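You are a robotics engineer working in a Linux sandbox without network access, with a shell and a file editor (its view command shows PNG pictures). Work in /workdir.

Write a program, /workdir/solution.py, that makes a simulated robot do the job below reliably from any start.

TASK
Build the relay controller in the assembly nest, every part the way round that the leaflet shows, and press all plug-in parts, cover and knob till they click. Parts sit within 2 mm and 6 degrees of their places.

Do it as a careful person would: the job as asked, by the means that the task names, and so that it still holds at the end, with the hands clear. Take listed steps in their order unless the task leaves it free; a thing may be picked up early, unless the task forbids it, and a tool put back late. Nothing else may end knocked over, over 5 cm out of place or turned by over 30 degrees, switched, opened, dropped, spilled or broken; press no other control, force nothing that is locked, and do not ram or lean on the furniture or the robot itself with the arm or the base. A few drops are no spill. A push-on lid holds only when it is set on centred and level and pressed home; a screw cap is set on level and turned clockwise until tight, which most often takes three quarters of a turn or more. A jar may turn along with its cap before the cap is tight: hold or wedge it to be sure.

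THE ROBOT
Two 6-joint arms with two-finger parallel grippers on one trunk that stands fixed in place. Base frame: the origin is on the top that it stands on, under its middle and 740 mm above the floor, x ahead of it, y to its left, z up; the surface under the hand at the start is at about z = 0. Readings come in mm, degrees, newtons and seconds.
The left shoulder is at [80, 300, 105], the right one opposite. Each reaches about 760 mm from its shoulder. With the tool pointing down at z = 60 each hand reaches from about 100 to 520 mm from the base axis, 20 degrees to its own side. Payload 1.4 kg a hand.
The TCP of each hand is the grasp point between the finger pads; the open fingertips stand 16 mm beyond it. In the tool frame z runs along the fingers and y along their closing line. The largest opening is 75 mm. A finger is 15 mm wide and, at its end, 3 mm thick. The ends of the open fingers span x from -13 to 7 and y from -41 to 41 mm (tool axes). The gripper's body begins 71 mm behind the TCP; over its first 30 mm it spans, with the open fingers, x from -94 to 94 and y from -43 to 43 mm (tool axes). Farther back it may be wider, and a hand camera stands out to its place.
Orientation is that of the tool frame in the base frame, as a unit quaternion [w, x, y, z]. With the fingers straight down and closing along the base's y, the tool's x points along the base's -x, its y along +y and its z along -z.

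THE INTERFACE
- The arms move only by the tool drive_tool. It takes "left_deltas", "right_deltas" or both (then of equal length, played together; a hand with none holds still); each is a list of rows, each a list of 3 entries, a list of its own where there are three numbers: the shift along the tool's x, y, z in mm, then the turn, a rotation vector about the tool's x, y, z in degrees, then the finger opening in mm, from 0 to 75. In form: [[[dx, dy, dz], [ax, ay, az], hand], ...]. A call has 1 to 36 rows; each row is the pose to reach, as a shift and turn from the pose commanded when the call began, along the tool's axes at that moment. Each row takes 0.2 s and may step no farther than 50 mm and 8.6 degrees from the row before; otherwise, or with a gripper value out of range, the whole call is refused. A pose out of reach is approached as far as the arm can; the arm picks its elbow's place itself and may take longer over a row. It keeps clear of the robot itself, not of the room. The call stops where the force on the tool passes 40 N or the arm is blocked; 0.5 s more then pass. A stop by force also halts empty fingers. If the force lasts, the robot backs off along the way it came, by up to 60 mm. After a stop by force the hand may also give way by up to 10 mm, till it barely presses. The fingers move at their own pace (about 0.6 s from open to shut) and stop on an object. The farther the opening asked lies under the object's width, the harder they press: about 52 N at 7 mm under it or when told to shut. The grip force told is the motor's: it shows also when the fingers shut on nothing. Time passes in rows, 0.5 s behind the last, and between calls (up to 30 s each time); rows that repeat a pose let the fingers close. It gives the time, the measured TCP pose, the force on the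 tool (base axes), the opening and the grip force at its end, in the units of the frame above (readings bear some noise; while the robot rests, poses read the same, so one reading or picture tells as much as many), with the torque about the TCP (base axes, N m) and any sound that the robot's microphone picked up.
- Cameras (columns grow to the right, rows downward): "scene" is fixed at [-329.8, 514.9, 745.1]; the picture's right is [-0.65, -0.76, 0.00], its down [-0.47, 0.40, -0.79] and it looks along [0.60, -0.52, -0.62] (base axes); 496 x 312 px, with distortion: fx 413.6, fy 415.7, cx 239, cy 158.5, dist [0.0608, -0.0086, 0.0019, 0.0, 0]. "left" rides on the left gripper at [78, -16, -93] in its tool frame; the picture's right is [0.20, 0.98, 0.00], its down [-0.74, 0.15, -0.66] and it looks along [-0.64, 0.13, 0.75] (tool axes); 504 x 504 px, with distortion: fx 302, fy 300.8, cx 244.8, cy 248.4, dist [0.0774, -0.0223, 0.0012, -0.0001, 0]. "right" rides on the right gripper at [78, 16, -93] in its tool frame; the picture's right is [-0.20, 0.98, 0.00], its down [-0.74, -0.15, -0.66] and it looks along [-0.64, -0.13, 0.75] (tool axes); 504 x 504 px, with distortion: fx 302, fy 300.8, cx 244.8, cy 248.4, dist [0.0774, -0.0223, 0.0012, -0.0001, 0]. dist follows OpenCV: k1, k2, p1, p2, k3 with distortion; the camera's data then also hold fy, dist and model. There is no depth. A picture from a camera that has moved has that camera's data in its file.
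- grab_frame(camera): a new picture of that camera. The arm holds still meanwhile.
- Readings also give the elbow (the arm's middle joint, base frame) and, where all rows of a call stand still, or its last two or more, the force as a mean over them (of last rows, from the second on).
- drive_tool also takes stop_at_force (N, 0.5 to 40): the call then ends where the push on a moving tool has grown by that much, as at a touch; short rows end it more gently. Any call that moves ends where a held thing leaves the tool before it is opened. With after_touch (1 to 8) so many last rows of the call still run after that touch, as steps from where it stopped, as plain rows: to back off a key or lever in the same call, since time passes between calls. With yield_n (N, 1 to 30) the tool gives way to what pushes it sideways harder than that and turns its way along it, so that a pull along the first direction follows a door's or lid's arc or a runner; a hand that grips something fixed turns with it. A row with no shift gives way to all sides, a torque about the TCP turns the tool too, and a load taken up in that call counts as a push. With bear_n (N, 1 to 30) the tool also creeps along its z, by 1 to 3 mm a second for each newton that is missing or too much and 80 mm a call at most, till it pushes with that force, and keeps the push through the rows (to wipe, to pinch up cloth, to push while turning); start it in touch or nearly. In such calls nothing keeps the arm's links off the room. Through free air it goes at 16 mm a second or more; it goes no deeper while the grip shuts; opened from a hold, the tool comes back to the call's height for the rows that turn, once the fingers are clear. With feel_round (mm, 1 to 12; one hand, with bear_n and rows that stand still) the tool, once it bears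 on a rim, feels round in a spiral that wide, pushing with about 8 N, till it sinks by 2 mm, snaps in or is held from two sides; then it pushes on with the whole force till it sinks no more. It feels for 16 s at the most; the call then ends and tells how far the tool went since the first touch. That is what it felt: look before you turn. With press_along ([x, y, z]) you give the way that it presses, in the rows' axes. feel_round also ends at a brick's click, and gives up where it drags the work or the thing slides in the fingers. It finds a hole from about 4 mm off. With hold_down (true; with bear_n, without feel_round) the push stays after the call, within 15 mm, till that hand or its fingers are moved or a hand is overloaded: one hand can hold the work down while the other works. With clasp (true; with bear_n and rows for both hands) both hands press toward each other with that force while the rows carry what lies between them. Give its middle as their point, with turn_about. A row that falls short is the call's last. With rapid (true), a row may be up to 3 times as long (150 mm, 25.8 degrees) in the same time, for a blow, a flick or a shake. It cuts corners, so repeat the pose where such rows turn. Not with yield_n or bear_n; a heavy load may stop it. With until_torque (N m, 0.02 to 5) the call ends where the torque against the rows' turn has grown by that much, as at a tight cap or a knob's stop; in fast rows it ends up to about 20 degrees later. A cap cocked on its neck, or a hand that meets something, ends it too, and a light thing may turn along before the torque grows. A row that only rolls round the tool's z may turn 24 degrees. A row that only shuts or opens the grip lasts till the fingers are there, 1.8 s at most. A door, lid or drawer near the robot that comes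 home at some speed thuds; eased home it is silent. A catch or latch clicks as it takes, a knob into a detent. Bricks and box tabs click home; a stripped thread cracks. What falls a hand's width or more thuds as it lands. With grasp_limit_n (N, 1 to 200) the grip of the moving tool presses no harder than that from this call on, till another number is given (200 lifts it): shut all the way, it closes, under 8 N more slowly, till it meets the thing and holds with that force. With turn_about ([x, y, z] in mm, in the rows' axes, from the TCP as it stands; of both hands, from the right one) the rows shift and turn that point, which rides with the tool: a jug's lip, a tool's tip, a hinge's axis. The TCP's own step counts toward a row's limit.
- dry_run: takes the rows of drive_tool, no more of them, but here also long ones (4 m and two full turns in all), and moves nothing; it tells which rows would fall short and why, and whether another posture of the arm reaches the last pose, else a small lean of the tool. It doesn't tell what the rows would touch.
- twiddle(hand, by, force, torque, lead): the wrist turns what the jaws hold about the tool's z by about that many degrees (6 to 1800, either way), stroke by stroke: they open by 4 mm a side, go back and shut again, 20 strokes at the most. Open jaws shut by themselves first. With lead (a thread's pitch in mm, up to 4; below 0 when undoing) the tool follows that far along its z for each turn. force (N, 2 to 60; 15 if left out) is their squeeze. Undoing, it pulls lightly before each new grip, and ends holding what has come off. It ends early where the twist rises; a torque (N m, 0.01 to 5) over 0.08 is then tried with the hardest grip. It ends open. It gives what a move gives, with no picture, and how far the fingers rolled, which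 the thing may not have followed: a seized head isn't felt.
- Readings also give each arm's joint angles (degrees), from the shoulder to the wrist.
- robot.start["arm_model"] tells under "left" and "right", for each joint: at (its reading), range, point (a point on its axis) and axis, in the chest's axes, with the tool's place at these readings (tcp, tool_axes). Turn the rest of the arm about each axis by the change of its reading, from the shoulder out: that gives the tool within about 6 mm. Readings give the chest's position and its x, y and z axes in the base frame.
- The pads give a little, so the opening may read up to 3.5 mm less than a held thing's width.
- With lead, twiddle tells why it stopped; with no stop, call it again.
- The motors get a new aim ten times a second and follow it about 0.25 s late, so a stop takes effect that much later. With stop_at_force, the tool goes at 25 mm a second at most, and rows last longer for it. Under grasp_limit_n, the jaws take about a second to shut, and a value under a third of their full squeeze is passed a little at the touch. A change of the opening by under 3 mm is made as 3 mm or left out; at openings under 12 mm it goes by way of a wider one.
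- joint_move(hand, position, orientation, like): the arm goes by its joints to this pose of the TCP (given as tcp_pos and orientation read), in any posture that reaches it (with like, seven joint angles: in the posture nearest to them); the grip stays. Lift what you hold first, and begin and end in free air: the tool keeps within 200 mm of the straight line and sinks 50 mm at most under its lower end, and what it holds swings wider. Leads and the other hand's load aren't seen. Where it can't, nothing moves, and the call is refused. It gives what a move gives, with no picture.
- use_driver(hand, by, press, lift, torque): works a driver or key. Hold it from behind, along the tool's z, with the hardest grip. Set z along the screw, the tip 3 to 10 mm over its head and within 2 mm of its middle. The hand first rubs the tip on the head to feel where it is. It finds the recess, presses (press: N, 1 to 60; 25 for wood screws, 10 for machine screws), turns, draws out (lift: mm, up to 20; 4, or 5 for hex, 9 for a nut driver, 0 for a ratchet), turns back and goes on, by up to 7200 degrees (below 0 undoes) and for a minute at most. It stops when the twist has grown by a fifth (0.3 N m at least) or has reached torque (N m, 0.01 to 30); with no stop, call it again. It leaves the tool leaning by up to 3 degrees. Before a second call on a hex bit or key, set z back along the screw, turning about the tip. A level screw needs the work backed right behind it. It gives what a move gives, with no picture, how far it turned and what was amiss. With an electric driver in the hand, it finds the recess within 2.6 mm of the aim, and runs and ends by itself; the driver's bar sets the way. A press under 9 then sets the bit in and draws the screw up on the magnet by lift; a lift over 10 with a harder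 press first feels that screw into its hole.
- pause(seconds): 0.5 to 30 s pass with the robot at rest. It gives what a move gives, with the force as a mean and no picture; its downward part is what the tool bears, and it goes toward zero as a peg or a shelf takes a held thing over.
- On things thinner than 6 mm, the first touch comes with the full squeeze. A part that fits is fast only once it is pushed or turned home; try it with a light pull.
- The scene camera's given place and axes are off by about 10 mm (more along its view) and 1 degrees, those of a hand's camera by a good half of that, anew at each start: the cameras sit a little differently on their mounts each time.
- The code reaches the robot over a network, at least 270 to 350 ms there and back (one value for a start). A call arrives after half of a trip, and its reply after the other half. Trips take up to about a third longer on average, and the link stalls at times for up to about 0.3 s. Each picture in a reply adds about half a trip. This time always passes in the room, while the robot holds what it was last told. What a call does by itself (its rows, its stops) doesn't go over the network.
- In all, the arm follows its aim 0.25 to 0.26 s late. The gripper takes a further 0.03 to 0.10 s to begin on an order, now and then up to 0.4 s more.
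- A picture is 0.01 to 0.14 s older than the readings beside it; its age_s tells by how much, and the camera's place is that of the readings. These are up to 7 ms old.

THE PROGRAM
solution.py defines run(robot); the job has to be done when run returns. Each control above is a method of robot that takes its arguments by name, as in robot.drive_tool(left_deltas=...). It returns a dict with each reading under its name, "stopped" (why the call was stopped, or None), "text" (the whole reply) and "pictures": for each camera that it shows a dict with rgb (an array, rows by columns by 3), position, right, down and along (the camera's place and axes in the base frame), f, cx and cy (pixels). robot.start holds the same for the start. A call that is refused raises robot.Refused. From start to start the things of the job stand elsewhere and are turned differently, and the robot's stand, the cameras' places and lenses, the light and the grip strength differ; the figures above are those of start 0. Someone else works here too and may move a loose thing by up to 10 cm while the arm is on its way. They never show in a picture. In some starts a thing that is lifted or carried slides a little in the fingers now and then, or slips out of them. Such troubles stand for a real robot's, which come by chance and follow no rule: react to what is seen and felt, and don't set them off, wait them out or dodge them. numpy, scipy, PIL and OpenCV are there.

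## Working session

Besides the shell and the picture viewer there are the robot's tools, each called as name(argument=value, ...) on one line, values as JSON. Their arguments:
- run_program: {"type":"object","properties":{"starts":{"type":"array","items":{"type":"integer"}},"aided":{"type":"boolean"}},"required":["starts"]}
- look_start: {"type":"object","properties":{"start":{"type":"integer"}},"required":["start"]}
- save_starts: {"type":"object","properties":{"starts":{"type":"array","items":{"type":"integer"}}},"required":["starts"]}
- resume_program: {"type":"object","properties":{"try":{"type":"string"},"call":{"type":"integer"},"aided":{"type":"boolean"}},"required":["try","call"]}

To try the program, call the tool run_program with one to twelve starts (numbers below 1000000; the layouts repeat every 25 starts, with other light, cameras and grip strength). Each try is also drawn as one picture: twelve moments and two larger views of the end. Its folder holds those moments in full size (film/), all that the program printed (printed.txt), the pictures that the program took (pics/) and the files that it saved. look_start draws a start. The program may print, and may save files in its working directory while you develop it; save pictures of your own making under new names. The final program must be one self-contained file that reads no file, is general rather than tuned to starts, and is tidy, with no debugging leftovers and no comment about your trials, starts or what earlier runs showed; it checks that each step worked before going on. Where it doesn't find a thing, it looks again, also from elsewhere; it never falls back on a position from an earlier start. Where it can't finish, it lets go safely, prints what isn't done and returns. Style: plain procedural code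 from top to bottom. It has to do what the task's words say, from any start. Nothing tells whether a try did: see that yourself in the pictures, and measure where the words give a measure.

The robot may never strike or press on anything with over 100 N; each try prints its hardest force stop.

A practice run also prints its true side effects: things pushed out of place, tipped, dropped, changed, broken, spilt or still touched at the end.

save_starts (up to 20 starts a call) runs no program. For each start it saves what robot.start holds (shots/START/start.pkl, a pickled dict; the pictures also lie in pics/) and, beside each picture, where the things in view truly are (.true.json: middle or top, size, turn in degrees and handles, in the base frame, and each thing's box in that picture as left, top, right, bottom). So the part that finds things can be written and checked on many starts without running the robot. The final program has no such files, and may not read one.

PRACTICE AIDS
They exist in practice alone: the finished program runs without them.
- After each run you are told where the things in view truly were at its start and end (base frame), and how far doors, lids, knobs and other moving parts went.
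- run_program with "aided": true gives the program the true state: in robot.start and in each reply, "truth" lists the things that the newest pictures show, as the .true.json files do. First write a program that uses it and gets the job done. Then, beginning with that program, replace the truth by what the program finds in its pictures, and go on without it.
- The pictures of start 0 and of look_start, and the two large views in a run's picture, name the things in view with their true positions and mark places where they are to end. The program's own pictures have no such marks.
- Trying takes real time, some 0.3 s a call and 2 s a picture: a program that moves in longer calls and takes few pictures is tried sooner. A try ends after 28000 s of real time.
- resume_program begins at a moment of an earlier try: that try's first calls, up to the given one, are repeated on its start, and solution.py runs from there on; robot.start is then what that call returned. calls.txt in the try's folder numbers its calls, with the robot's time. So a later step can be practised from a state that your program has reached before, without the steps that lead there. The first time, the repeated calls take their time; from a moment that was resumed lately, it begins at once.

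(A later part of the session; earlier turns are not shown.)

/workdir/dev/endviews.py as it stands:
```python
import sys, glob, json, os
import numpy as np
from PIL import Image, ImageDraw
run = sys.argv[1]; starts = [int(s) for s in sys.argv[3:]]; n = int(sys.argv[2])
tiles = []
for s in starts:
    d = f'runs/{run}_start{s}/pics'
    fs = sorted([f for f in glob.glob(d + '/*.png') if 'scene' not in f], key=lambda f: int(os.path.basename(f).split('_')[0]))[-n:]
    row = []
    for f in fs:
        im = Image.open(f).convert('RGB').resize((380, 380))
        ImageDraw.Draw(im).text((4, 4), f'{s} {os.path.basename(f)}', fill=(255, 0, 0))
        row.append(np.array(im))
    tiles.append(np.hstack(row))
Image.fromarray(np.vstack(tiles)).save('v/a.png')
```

run_program(starts=[848,849,850,851,852,853,854,855,856,857,858,859])

```text
start 848: the program ran to its end; ended at 1279 s after 712 calls; force stops 0; side effects: none; picture: runs/039_start848/film.png
truly, at the start (base frame, mm): dark grey housing base middle [177.0, 160.0, 7.0], turned 90.0 degrees; blue main board middle [355.0, 194.0, 13.0], turned 104.0 degrees; yellow plug-in relay middle [316.0, -488.0, 7.0], turned 5.0 degrees; teal plug-in relay middle [434.0, -232.0, 7.0], turned 88.0 degrees; yellow plug-in relay middle [404.0, -499.0, 7.0], turned 152.0 degrees; red fuse carrier middle [318.0, -32.0, 13.0], turned -26.0 degrees; green terminal plug middle [163.0, -87.0, 7.0], turned -32.0 degrees; orange terminal plug middle [256.0, -277.0, 7.0], turned 52.0 degrees; small display board middle [416.0, -366.0, 18.0], turned 118.0 degrees; pale grey housing cover middle [530.0, 239.0, 20.0], turned -72.0 degrees; black knob middle [405.0, -289.0, 8.0], turned -27.0 degrees; controller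 leaflet middle [601.0, -165.0, 133.0], turned -91.0 degrees; foam kit tray middle [188.0, -335.0, 7.0], turned -85.0 degrees; finished goods bin middle [635.0, -570.0, 30.0], turned -90.0 degrees
truly, at the end (base frame, mm): dark grey housing base middle [305.0, -66.0, 15.0], turned -90.0 degrees; blue main board middle [305.0, -70.0, 27.0], turned -90.0 degrees; green terminal plug middle [305.0, 18.0, 38.0], turned -90.0 degrees; orange terminal plug middle [305.0, -158.0, 38.0], turned -89.0 degrees; pale grey housing cover middle [305.0, -70.0, 37.0], turned -90.0 degrees; black knob middle [293.0, -118.0, 64.0], turned 50.0 degrees; foam kit tray middle [188.0, -335.0, 7.0], turned -85.0 degrees; controller leaflet middle [601.0, -165.0, 133.0], turned -91.0 degrees
Attempt 1 at the board failed: the fingers missed the board
Attempt 1 at the fuse failed: the fuse doesn't go in
The relay controller is built.

start 849: the program ran to its end; ended at 1134 s after 598 calls; force stops 0; side effects: none; picture: runs/039_start849/film.png
truly, at the start (base frame, mm): dark grey housing base middle [436.0, 465.0, 7.0], turned 38.0 degrees; blue main board middle [571.0, 339.0, 13.0], turned -129.0 degrees; yellow plug-in relay middle [424.0, 201.0, 15.0], turned 26.0 degrees; teal plug-in relay middle [418.0, 72.0, 7.0], turned -45.0 degrees; yellow plug-in relay middle [83.0, 151.0, 7.0], turned -152.0 degrees; red fuse carrier middle [314.0, -96.0, 5.0], turned -108.0 degrees; green terminal plug middle [364.0, -219.0, 7.0], turned -50.0 degrees; orange terminal plug middle [456.0, 12.0, 7.0], turned -169.0 degrees; small display board middle [497.0, 108.0, 18.0], turned 25.0 degrees; pale grey housing cover middle [752.0, 252.0, 20.0], turned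 -141.0 degrees; black knob middle [258.0, -192.0, 8.0], turned 171.0 degrees; finished goods bin middle [258.0, -428.0, 30.0], turned -135.0 degrees; foam kit tray middle [184.0, -28.0, 7.0], turned -135.0 degrees; controller leaflet middle [575.0, -67.0, 133.0], turned -137.0 degrees
truly, at the end (base frame, mm): dark grey housing base middle [381.0, 162.0, 15.0], turned -135.0 degrees; green terminal plug middle [440.0, 222.0, 38.0], turned -134.0 degrees; orange terminal plug middle [316.0, 96.0, 38.0], turned -134.0 degrees; pale grey housing cover middle [378.0, 159.0, 37.0], turned -135.0 degrees; black knob middle [336.0, 133.0, 64.0], turned -97.0 degrees; finished goods bin middle [258.0, -428.0, 30.0], turned -135.0 degrees; foam kit tray middle [184.0, -28.0, 7.0], turned -135.0 degrees
The relay controller is built.

start 850: the program ran to its end; ended at 1080 s after 613 calls; force stops 0; side effects: none; picture: runs/039_start850/film.png
truly, at the start (base frame, mm): dark grey housing base middle [164.0, 83.0, 7.0], turned 46.0 degrees; blue main board middle [350.0, 210.0, 13.0], turned -90.0 degrees; yellow plug-in relay middle [393.0, 7.0, 7.0], turned -144.0 degrees; teal plug-in relay middle [355.0, -190.0, 13.0], turned 0.0 degrees; yellow plug-in relay middle [411.0, -112.0, 7.0], turned 19.0 degrees; red fuse carrier middle [311.0, -173.0, 23.0], turned 170.0 degrees; green terminal plug middle [175.0, -241.0, 7.0], turned -100.0 degrees; orange terminal plug middle [461.0, -321.0, 7.0], turned 106.0 degrees; small display board middle [401.0, -479.0, 18.0], turned -52.0 degrees; pale grey housing cover middle [560.0, 268.0, 20.0], turned 42.0 degrees; black knob middle [128.0, -157.0, 8.0], turned 67.0 degrees; foam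 kit tray middle [300.0, -340.0, 7.0], turned -90.0 degrees; controller leaflet middle [616.0, -87.0, 133.0], turned -89.0 degrees; finished goods bin middle [635.0, -570.0, 30.0], turned -90.0 degrees
truly, at the end (base frame, mm): dark grey housing base middle [305.0, -65.0, 15.0], turned -90.0 degrees; blue main board middle [305.0, -70.0, 27.0], turned -90.0 degrees; green terminal plug middle [305.0, 18.0, 38.0], turned -90.0 degrees; orange terminal plug middle [305.0, -158.0, 38.0], turned -90.0 degrees; pale grey housing cover middle [305.0, -70.0, 37.0], turned -90.0 degrees; black knob middle [293.0, -118.0, 64.0], turned 34.0 degrees; foam kit tray middle [300.0, -340.0, 7.0], turned -90.0 degrees
The relay controller is built.

start 851: the program ran to its end; ended at 894 s after 493 calls; force stops 0; side effects: none; picture: runs/039_start851/film.png
truly, at the start (base frame, mm): dark grey housing base middle [185.0, 88.0, 7.0], turned 103.0 degrees; blue main board middle [415.0, 311.0, 13.0], turned -67.0 degrees; yellow plug-in relay middle [436.0, 4.0, 7.0], turned 46.0 degrees; teal plug-in relay middle [407.0, -114.0, 7.0], turned 126.0 degrees; yellow plug-in relay middle [173.0, -144.0, 7.0], turned 173.0 degrees; red fuse carrier middle [317.0, -268.0, 5.0], turned -72.0 degrees; green terminal plug middle [242.0, -269.0, 7.0], turned 77.0 degrees; orange terminal plug middle [491.0, -123.0, 7.0], turned 33.0 degrees; small display board middle [469.0, -204.0, 18.0], turned -98.0 degrees; pale grey housing cover middle [207.0, 366.0, 20.0], turned -95.0 degrees; black knob middle [400.0, 55.0, 8.0], turned -98.0 degrees; foam kit tray middle [300.0, -140.0, 7.0], turned -90.0 degrees; controller leaflet middle [618.0, 150.0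, 133.0], turned -89.0 degrees; finished goods bin middle [635.0, -370.0, 30.0], turned -90.0 degrees
truly, at the end (base frame, mm): dark grey housing base middle [305.0, 135.0, 15.0], turned -90.0 degrees; blue main board middle [306.0, 130.0, 27.0], turned -90.0 degrees; green terminal plug middle [306.0, 218.0, 38.0], turned -90.0 degrees; orange terminal plug middle [306.0, 42.0, 38.0], turned -90.0 degrees; pale grey housing cover middle [305.0, 130.0, 37.0], turned -90.0 degrees; black knob middle [294.0, 82.0, 64.0], turned -61.0 degrees; foam kit tray middle [300.0, -140.0, 7.0], turned -90.0 degrees
The relay controller is built.

start 852: the program ran to its end; ended at 1138 s after 619 calls; force stops 0; side effects: none; picture: runs/039_start852/film.png
truly, at the start (base frame, mm): dark grey housing base middle [335.0, 432.0, 7.0], turned -48.0 degrees; blue main board middle [533.0, 203.0, 13.0], turned -131.0 degrees; yellow plug-in relay middle [289.0, -78.0, 7.0], turned 79.0 degrees; teal plug-in relay middle [382.0, 147.0, 15.0], turned 154.0 degrees; yellow plug-in relay middle [327.0, 182.0, 13.0], turned 135.0 degrees; red fuse carrier middle [94.0, -117.0, 5.0], turned 123.0 degrees; green terminal plug middle [355.0, -36.0, 7.0], turned 73.0 degrees; orange terminal plug middle [229.0, -256.0, 7.0], turned -93.0 degrees; small display board middle [344.0, -206.0, 18.0], turned -69.0 degrees; pale grey housing cover middle [775.0, 286.0, 20.0], turned 28.0 degrees; black knob middle [300.0, -170.0, 8.0], turned -177.0 degrees; finished goods bin middle [258.0, -428.0, 30.0], turned -135.0 degrees; foam kit tray middle [184.0, -28.0, 7.0], turned -135.0 degrees; controller leaflet middle [589.0, -45.0, 133.0], turned -135.0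 degrees
truly, at the end (base frame, mm): dark grey housing base middle [381.0, 162.0, 15.0], turned -135.0 degrees; green terminal plug middle [440.0, 222.0, 38.0], turned -134.0 degrees; orange terminal plug middle [317.0, 97.0, 38.0], turned -135.0 degrees; pale grey housing cover middle [378.0, 159.0, 37.0], turned -135.0 degrees; black knob middle [336.0, 134.0, 64.0], turned -41.0 degrees; finished goods bin middle [258.0, -428.0, 30.0], turned -135.0 degrees; foam kit tray middle [184.0, -28.0, 7.0], turned -135.0 degrees
The relay controller is built.

start 853: the program ran to its end; ended at 1337 s after 665 calls; force stops 0; side effects: none; picture: runs/039_start853/film.png
truly, at the start (base frame, mm): dark grey housing base middle [332.0, 391.0, 7.0], turned 33.0 degrees; blue main board middle [620.0, 334.0, 13.0], turned -134.0 degrees; yellow plug-in relay middle [432.0, 141.0, 13.0], turned -45.0 degrees; teal plug-in relay middle [112.0, 195.0, 7.0], turned -114.0 degrees; red fuse carrier middle [384.0, 193.0, 13.0], turned 10.0 degrees; green terminal plug middle [481.0, 171.0, 7.0], turned 68.0 degrees; orange terminal plug middle [179.0, 222.0, 7.0], turned 126.0 degrees; small display board middle [238.0, -136.0, 18.0], turned 35.0 degrees; pale grey housing cover middle [772.0, 282.0, 20.0], turned -105.0 degrees; black knob middle [231.0, -240.0, 8.0], turned -138.0 degrees; finished goods bin middle [258.0, -428.0, 30.0], turned -135.0 degrees; foam kit tray middle [184.0, -28.0, 7.0], turned -135.0 degrees; controller leaflet middle [556.0, -34.0, 133.0], turned -134.0 degrees
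truly, at the end (base frame, mm): dark grey housing base middle [382.0, 162.0, 15.0], turned -135.0 degrees; blue main board middle [379.0, 159.0, 27.0], turned -135.0 degrees; green terminal plug middle [441.0, 221.0, 38.0], turned -135.0 degrees; orange terminal plug middle [317.0, 97.0, 38.0], turned -135.0 degrees; pale grey housing cover middle [379.0, 159.0, 37.0], turned -135.0 degrees; black knob middle [336.0, 133.0, 64.0], turned -139.0 degrees; finished goods bin middle [258.0, -428.0, 30.0], turned -135.0 degrees; foam kit tray middle [184.0, -28.0, 7.0], turned -135.0 degrees
The relay controller is built.

start 854: the program ran to its end; ended at 1098 s after 553 calls; force stops 0; side effects: none; picture: runs/039_start854/film.png
truly, at the start (base frame, mm): dark grey housing base middle [262.0, 307.0, 7.0], turned -151.0 degrees; blue main board middle [650.0, 398.0, 13.0], turned 31.0 degrees; yellow plug-in relay middle [478.0, 70.0, 7.0], turned -149.0 degrees; teal plug-in relay middle [154.0, 111.0, 7.0], turned 127.0 degrees; yellow plug-in relay middle [346.0, -22.0, 7.0], turned 66.0 degrees; red fuse carrier middle [141.0, -205.0, 5.0], turned 51.0 degrees; green terminal plug middle [258.0, 72.0, 7.0], turned -46.0 degrees; orange terminal plug middle [212.0, 138.0, 7.0], turned 153.0 degrees; small display board middle [255.0, -130.0, 18.0], turned 49.0 degrees; pale grey housing cover middle [614.0, 201.0, 20.0], turned -137.0 degrees; black knob middle [396.0, 67.0, 8.0], turned 161.0 degrees; finished goods bin middle [258.0, -428.0, 30.0], turned -135.0 degrees; foam kit tray middle [184.0, -28.0, 7.0], turned -135.0 degrees; controller leaflet middle [582.0, -45.0, 133.0], turned -135.0 degrees
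truly, at the end (base frame, mm): dark grey housing base middle [382.0, 162.0, 15.0], turned -135.0 degrees; green terminal plug middle [441.0, 221.0, 38.0], turned -135.0 degrees; pale grey housing cover middle [379.0, 159.0, 37.0], turned -135.0 degrees; finished goods bin middle [258.0, -428.0, 30.0], turned -135.0 degrees; foam kit tray middle [184.0, -28.0, 7.0], turned -135.0 degrees
Attempt 1 at the base failed: the base isn't where it was
The relay controller is built.

start 855: the program ran to its end; ended at 1168 s after 621 calls; force stops 0; side effects: none; picture: runs/039_start855/film.png
truly, at the start (base frame, mm): dark grey housing base middle [176.0, 234.0, 7.0], turned -97.0 degrees; blue main board middle [312.0, 523.0, 13.0], turned 93.0 degrees; yellow plug-in relay middle [416.0, -163.0, 7.0], turned -137.0 degrees; teal plug-in relay middle [248.0, 115.0, 11.0], turned 180.0 degrees; yellow plug-in relay middle [539.0, -121.0, 7.0], turned -6.0 degrees; red fuse carrier middle [306.0, 277.0, 13.0], turned 27.0 degrees; green terminal plug middle [397.0, 278.0, 7.0], turned 92.0 degrees; orange terminal plug middle [423.0, 42.0, 7.0], turned -3.0 degrees; small display board middle [171.0, 54.0, 18.0], turned 82.0 degrees; pale grey housing cover middle [518.0, 521.0, 20.0], turned -25.0 degrees; black knob middle [118.0, 51.0, 8.0], turned 75.0 degrees; controller leaflet middle [614.0, 168.0, 133.0], turned -92.0 degrees; finished goods bin middle [635.0, -270.0, 30.0], turned -90.0 degrees; foam kit tray middle [300.0, -40.0, 7.0], turned -90.0 degrees
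truly, at the end (base frame, mm): dark grey housing base middle [305.0, 234.0, 15.0], turned -90.0 degrees; blue main board middle [304.0, 229.0, 27.0], turned -90.0 degrees; green terminal plug middle [304.0, 317.0, 38.0], turned -90.0 degrees; orange terminal plug middle [304.0, 141.0, 38.0], turned -90.0 degrees; pale grey housing cover middle [305.0, 230.0, 37.0], turned -90.0 degrees; black knob middle [292.0, 181.0, 64.0], turned -12.0 degrees; foam kit tray middle [300.0, -40.0, 7.0], turned -90.0 degrees
The relay controller is built.

start 856: the program ran to its end; ended at 990 s after 528 calls; force stops 0; side effects: none; picture: runs/039_start856/film.png
truly, at the start (base frame, mm): dark grey housing base middle [169.0, 72.0, 7.0], turned 62.0 degrees; blue main board middle [399.0, 302.0, 13.0], turned -175.0 degrees; yellow plug-in relay middle [541.0, -394.0, 7.0], turned 125.0 degrees; teal plug-in relay middle [479.0, -275.0, 7.0], turned -79.0 degrees; yellow plug-in relay middle [441.0, -105.0, 7.0], turned 23.0 degrees; red fuse carrier middle [396.0, -291.0, 5.0], turned 93.0 degrees; green terminal plug middle [117.0, -143.0, 7.0], turned 73.0 degrees; orange terminal plug middle [284.0, -529.0, 7.0], turned 99.0 degrees; small display board middle [412.0, -449.0, 18.0], turned 40.0 degrees; pale grey housing cover middle [386.0, 130.0, 20.0], turned 6.0 degrees; black knob middle [364.0, -197.0, 8.0], turned 63.0 degrees; foam kit tray middle [300.0, -340.0, 7.0], turned -90.0 degrees; controller leaflet middle [622.0, -68.0, 133.0], turned -90.0 degrees; finished goods bin middle [635.0, -570.0, 30.0], turned -90.0 degrees
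truly, at the end (base frame, mm): dark grey housing base middle [305.0, -65.0, 15.0], turned -90.0 degrees; blue main board middle [305.0, -70.0, 27.0], turned -90.0 degrees; green terminal plug middle [306.0, 18.0, 38.0], turned -90.0 degrees; orange terminal plug middle [304.0, -158.0, 38.0], turned -90.0 degrees; pale grey housing cover middle [305.0, -70.0, 37.0], turned -90.0 degrees; black knob middle [293.0, -118.0, 64.0], turned 111.0 degrees; foam kit tray middle [300.0, -340.0, 7.0], turned -90.0 degrees
The relay controller is built.

start 857: the program ran to its end; ended at 1092 s after 567 calls; force stops 0; side effects: none; picture: runs/039_start857/film.png
truly, at the start (base frame, mm): dark grey housing base middle [445.0, 426.0, 7.0], turned -121.0 degrees; blue main board middle [584.0, 308.0, 13.0], turned -132.0 degrees; yellow plug-in relay middle [340.0, 7.0, 7.0], turned -104.0 degrees; teal plug-in relay middle [186.0, -179.0, 7.0], turned -98.0 degrees; yellow plug-in relay middle [500.0, 150.0, 7.0], turned -17.0 degrees; red fuse carrier middle [429.0, 91.0, 5.0], turned 162.0 degrees; green terminal plug middle [310.0, 274.0, 7.0], turned 148.0 degrees; small display board middle [236.0, 195.0, 18.0], turned -55.0 degrees; pale grey housing cover middle [768.0, 303.0, 20.0], turned 7.0 degrees; black knob middle [249.0, -171.0, 8.0], turned -50.0 degrees; finished goods bin middle [258.0, -428.0, 30.0], turned -135.0 degrees; foam kit tray middle [184.0, -28.0, 7.0], turned -135.0 degrees; controller leaflet middle [567.0, -41.0, 133.0], turned -136.0 degrees
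truly, at the end (base frame, mm): dark grey housing base middle [382.0, 162.0, 15.0], turned -135.0 degrees; blue main board middle [379.0, 159.0, 27.0], turned -135.0 degrees; green terminal plug middle [441.0, 222.0, 38.0], turned -135.0 degrees; orange terminal plug middle [317.0, 97.0, 38.0], turned -134.0 degrees; pale grey housing cover middle [378.0, 159.0, 37.0], turned -135.0 degrees; black knob middle [336.0, 134.0, 64.0], turned -59.0 degrees; finished goods bin middle [258.0, -428.0, 30.0], turned -135.0 degrees; foam kit tray middle [184.0, -28.0, 7.0], turned -135.0 degrees
The relay controller is built.

start 858: the program ran to its end; ended at 1240 s after 645 calls; force stops 0; side effects: none; picture: runs/039_start858/film.png
truly, at the start (base frame, mm): dark grey housing base middle [485.0, 452.0, 7.0], turned -81.0 degrees; blue main board middle [590.0, 286.0, 13.0], turned -134.0 degrees; yellow plug-in relay middle [391.0, 162.0, 15.0], turned 168.0 degrees; teal plug-in relay middle [349.0, 206.0, 12.0], turned 135.0 degrees; yellow plug-in relay middle [438.0, 74.0, 7.0], turned -103.0 degrees; red fuse carrier middle [52.0, -92.0, 5.0], turned 126.0 degrees; green terminal plug middle [234.0, -153.0, 7.0], turned -73.0 degrees; orange terminal plug middle [201.0, 132.0, 7.0], turned -135.0 degrees; small display board middle [379.0, 14.0, 18.0], turned -153.0 degrees; pale grey housing cover middle [799.0, 255.0, 20.0], turned 148.0 degrees; black knob middle [272.0, 157.0, 8.0], turned 45.0 degrees; finished goods bin middle [258.0, -428.0, 30.0], turned -135.0 degrees; foam kit tray middle [184.0, -28.0, 7.0], turned -135.0 degrees; controller leaflet middle [563.0, -60.0, 133.0], turned -136.0 degrees
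truly, at the end (base frame, mm): dark grey housing base middle [381.0, 163.0, 15.0], turned -135.0 degrees; green terminal plug middle [440.0, 222.0, 38.0], turned -135.0 degrees; orange terminal plug middle [315.0, 97.0, 38.0], turned -134.0 degrees; pale grey housing cover middle [378.0, 160.0, 37.0], turned -135.0 degrees; black knob middle [335.0, 134.0, 64.0], turned -33.0 degrees; finished goods bin middle [258.0, -428.0, 30.0], turned -135.0 degrees; foam kit tray middle [184.0, -28.0, 7.0], turned -135.0 degrees
Attempt 1 at the base failed: the fingers missed the yellow relay
The relay controller is built.

start 859: the program ran to its end; ended at 3136 s after 1316 calls; force stops 0; side effects: none; picture: runs/039_start859/film.png
truly, at the start (base frame, mm): dark grey housing base middle [233.0, 141.0, 7.0], turned -125.0 degrees; blue main board middle [242.0, -224.0, 13.0], turned -171.0 degrees; yellow plug-in relay middle [421.0, -190.0, 15.0], turned -59.0 degrees; teal plug-in relay middle [761.0, -308.0, 7.0], turned 55.0 degrees; yellow plug-in relay middle [473.0, -471.0, 7.0], turned 21.0 degrees; red fuse carrier middle [448.0, -345.0, 5.0], turned -44.0 degrees; green terminal plug middle [359.0, -320.0, 7.0], turned -81.0 degrees; orange terminal plug middle [534.0, -196.0, 7.0], turned 34.0 degrees; small display board middle [781.0, -450.0, 18.0], turned -87.0 degrees; pale grey housing cover middle [335.0, -16.0, 20.0], turned -180.0 degrees; black knob middle [744.0, -120.0, 8.0], turned -59.0 degrees; foam kit tray middle [594.0, -382.0, 7.0], turned -45.0 degrees; controller leaflet middle [574.0, 59.0, 133.0], turned -42.0 degrees; rework bin middle [60.0, 626.0, 30.0], turned -45.0 degrees
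truly, at the end (base frame, mm): dark grey housing base middle [403.0, -184.0, 15.0], turned -45.0 degrees; blue main board middle [406.0, -187.0, 27.0], turned -45.0 degrees; green terminal plug middle [344.0, -125.0, 38.0], turned -45.0 degrees; orange terminal plug middle [468.0, -249.0, 38.0], turned -45.0 degrees; pale grey housing cover middle [406.0, -188.0, 37.0], turned -45.0 degrees; black knob middle [432.0, -230.0, 64.0], turned 19.0 degrees; rework bin middle [60.0, 626.0, 30.0], turned -45.0 degrees; foam kit tray middle [594.0, -382.0, 7.0], turned -45.0 degrees
Attempt 1 at the knob failed: the knob can't be brought to its seat
Attempt 2 at the knob failed: the knob can't be moved
Attempt 3 at the knob failed: the knob can't be moved
Attempt 4 at the knob failed: the knob can't be found
Attempt 5 at the knob failed: the knob can't be moved
Attempt 6 at the knob failed: the knob can't be moved
Attempt 7 at the knob failed: the knob can't be moved
Attempt 8 at the knob failed: the knob can't be moved
Attempt 9 at the knob failed: the knob can't be moved
The relay controller is built.
```

```bash
cd /workdir; python dev/boardviews.py 039 848 849 850 851 852 853 854 855 856 857 858 859; cp v/a.png v/b.png; python dev/endviews.py 039 4 854; cp v/a.png v/c.png; cat runs/039_start859/printed.txt; head -5 runs/039_start859/calls.txt
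```

```text
Attempt 1 at the knob failed: the knob can't be brought to its seat
Attempt 2 at the knob failed: the knob can't be moved
Attempt 3 at the knob failed: the knob can't be moved
Attempt 4 at the knob failed: the knob can't be found
Attempt 5 at the knob failed: the knob can't be moved
Attempt 6 at the knob failed: the knob can't be moved
Attempt 7 at the knob failed: the knob can't be moved
Attempt 8 at the knob failed: the knob can't be moved
Attempt 9 at the knob failed: the knob can't be moved
The relay controller is built.
1 1.1 s joint_move
2 2.2 s joint_move
3 4.3 s drive_tool
4 4.7 s grab_frame
5 5.2 s grab_frame
```

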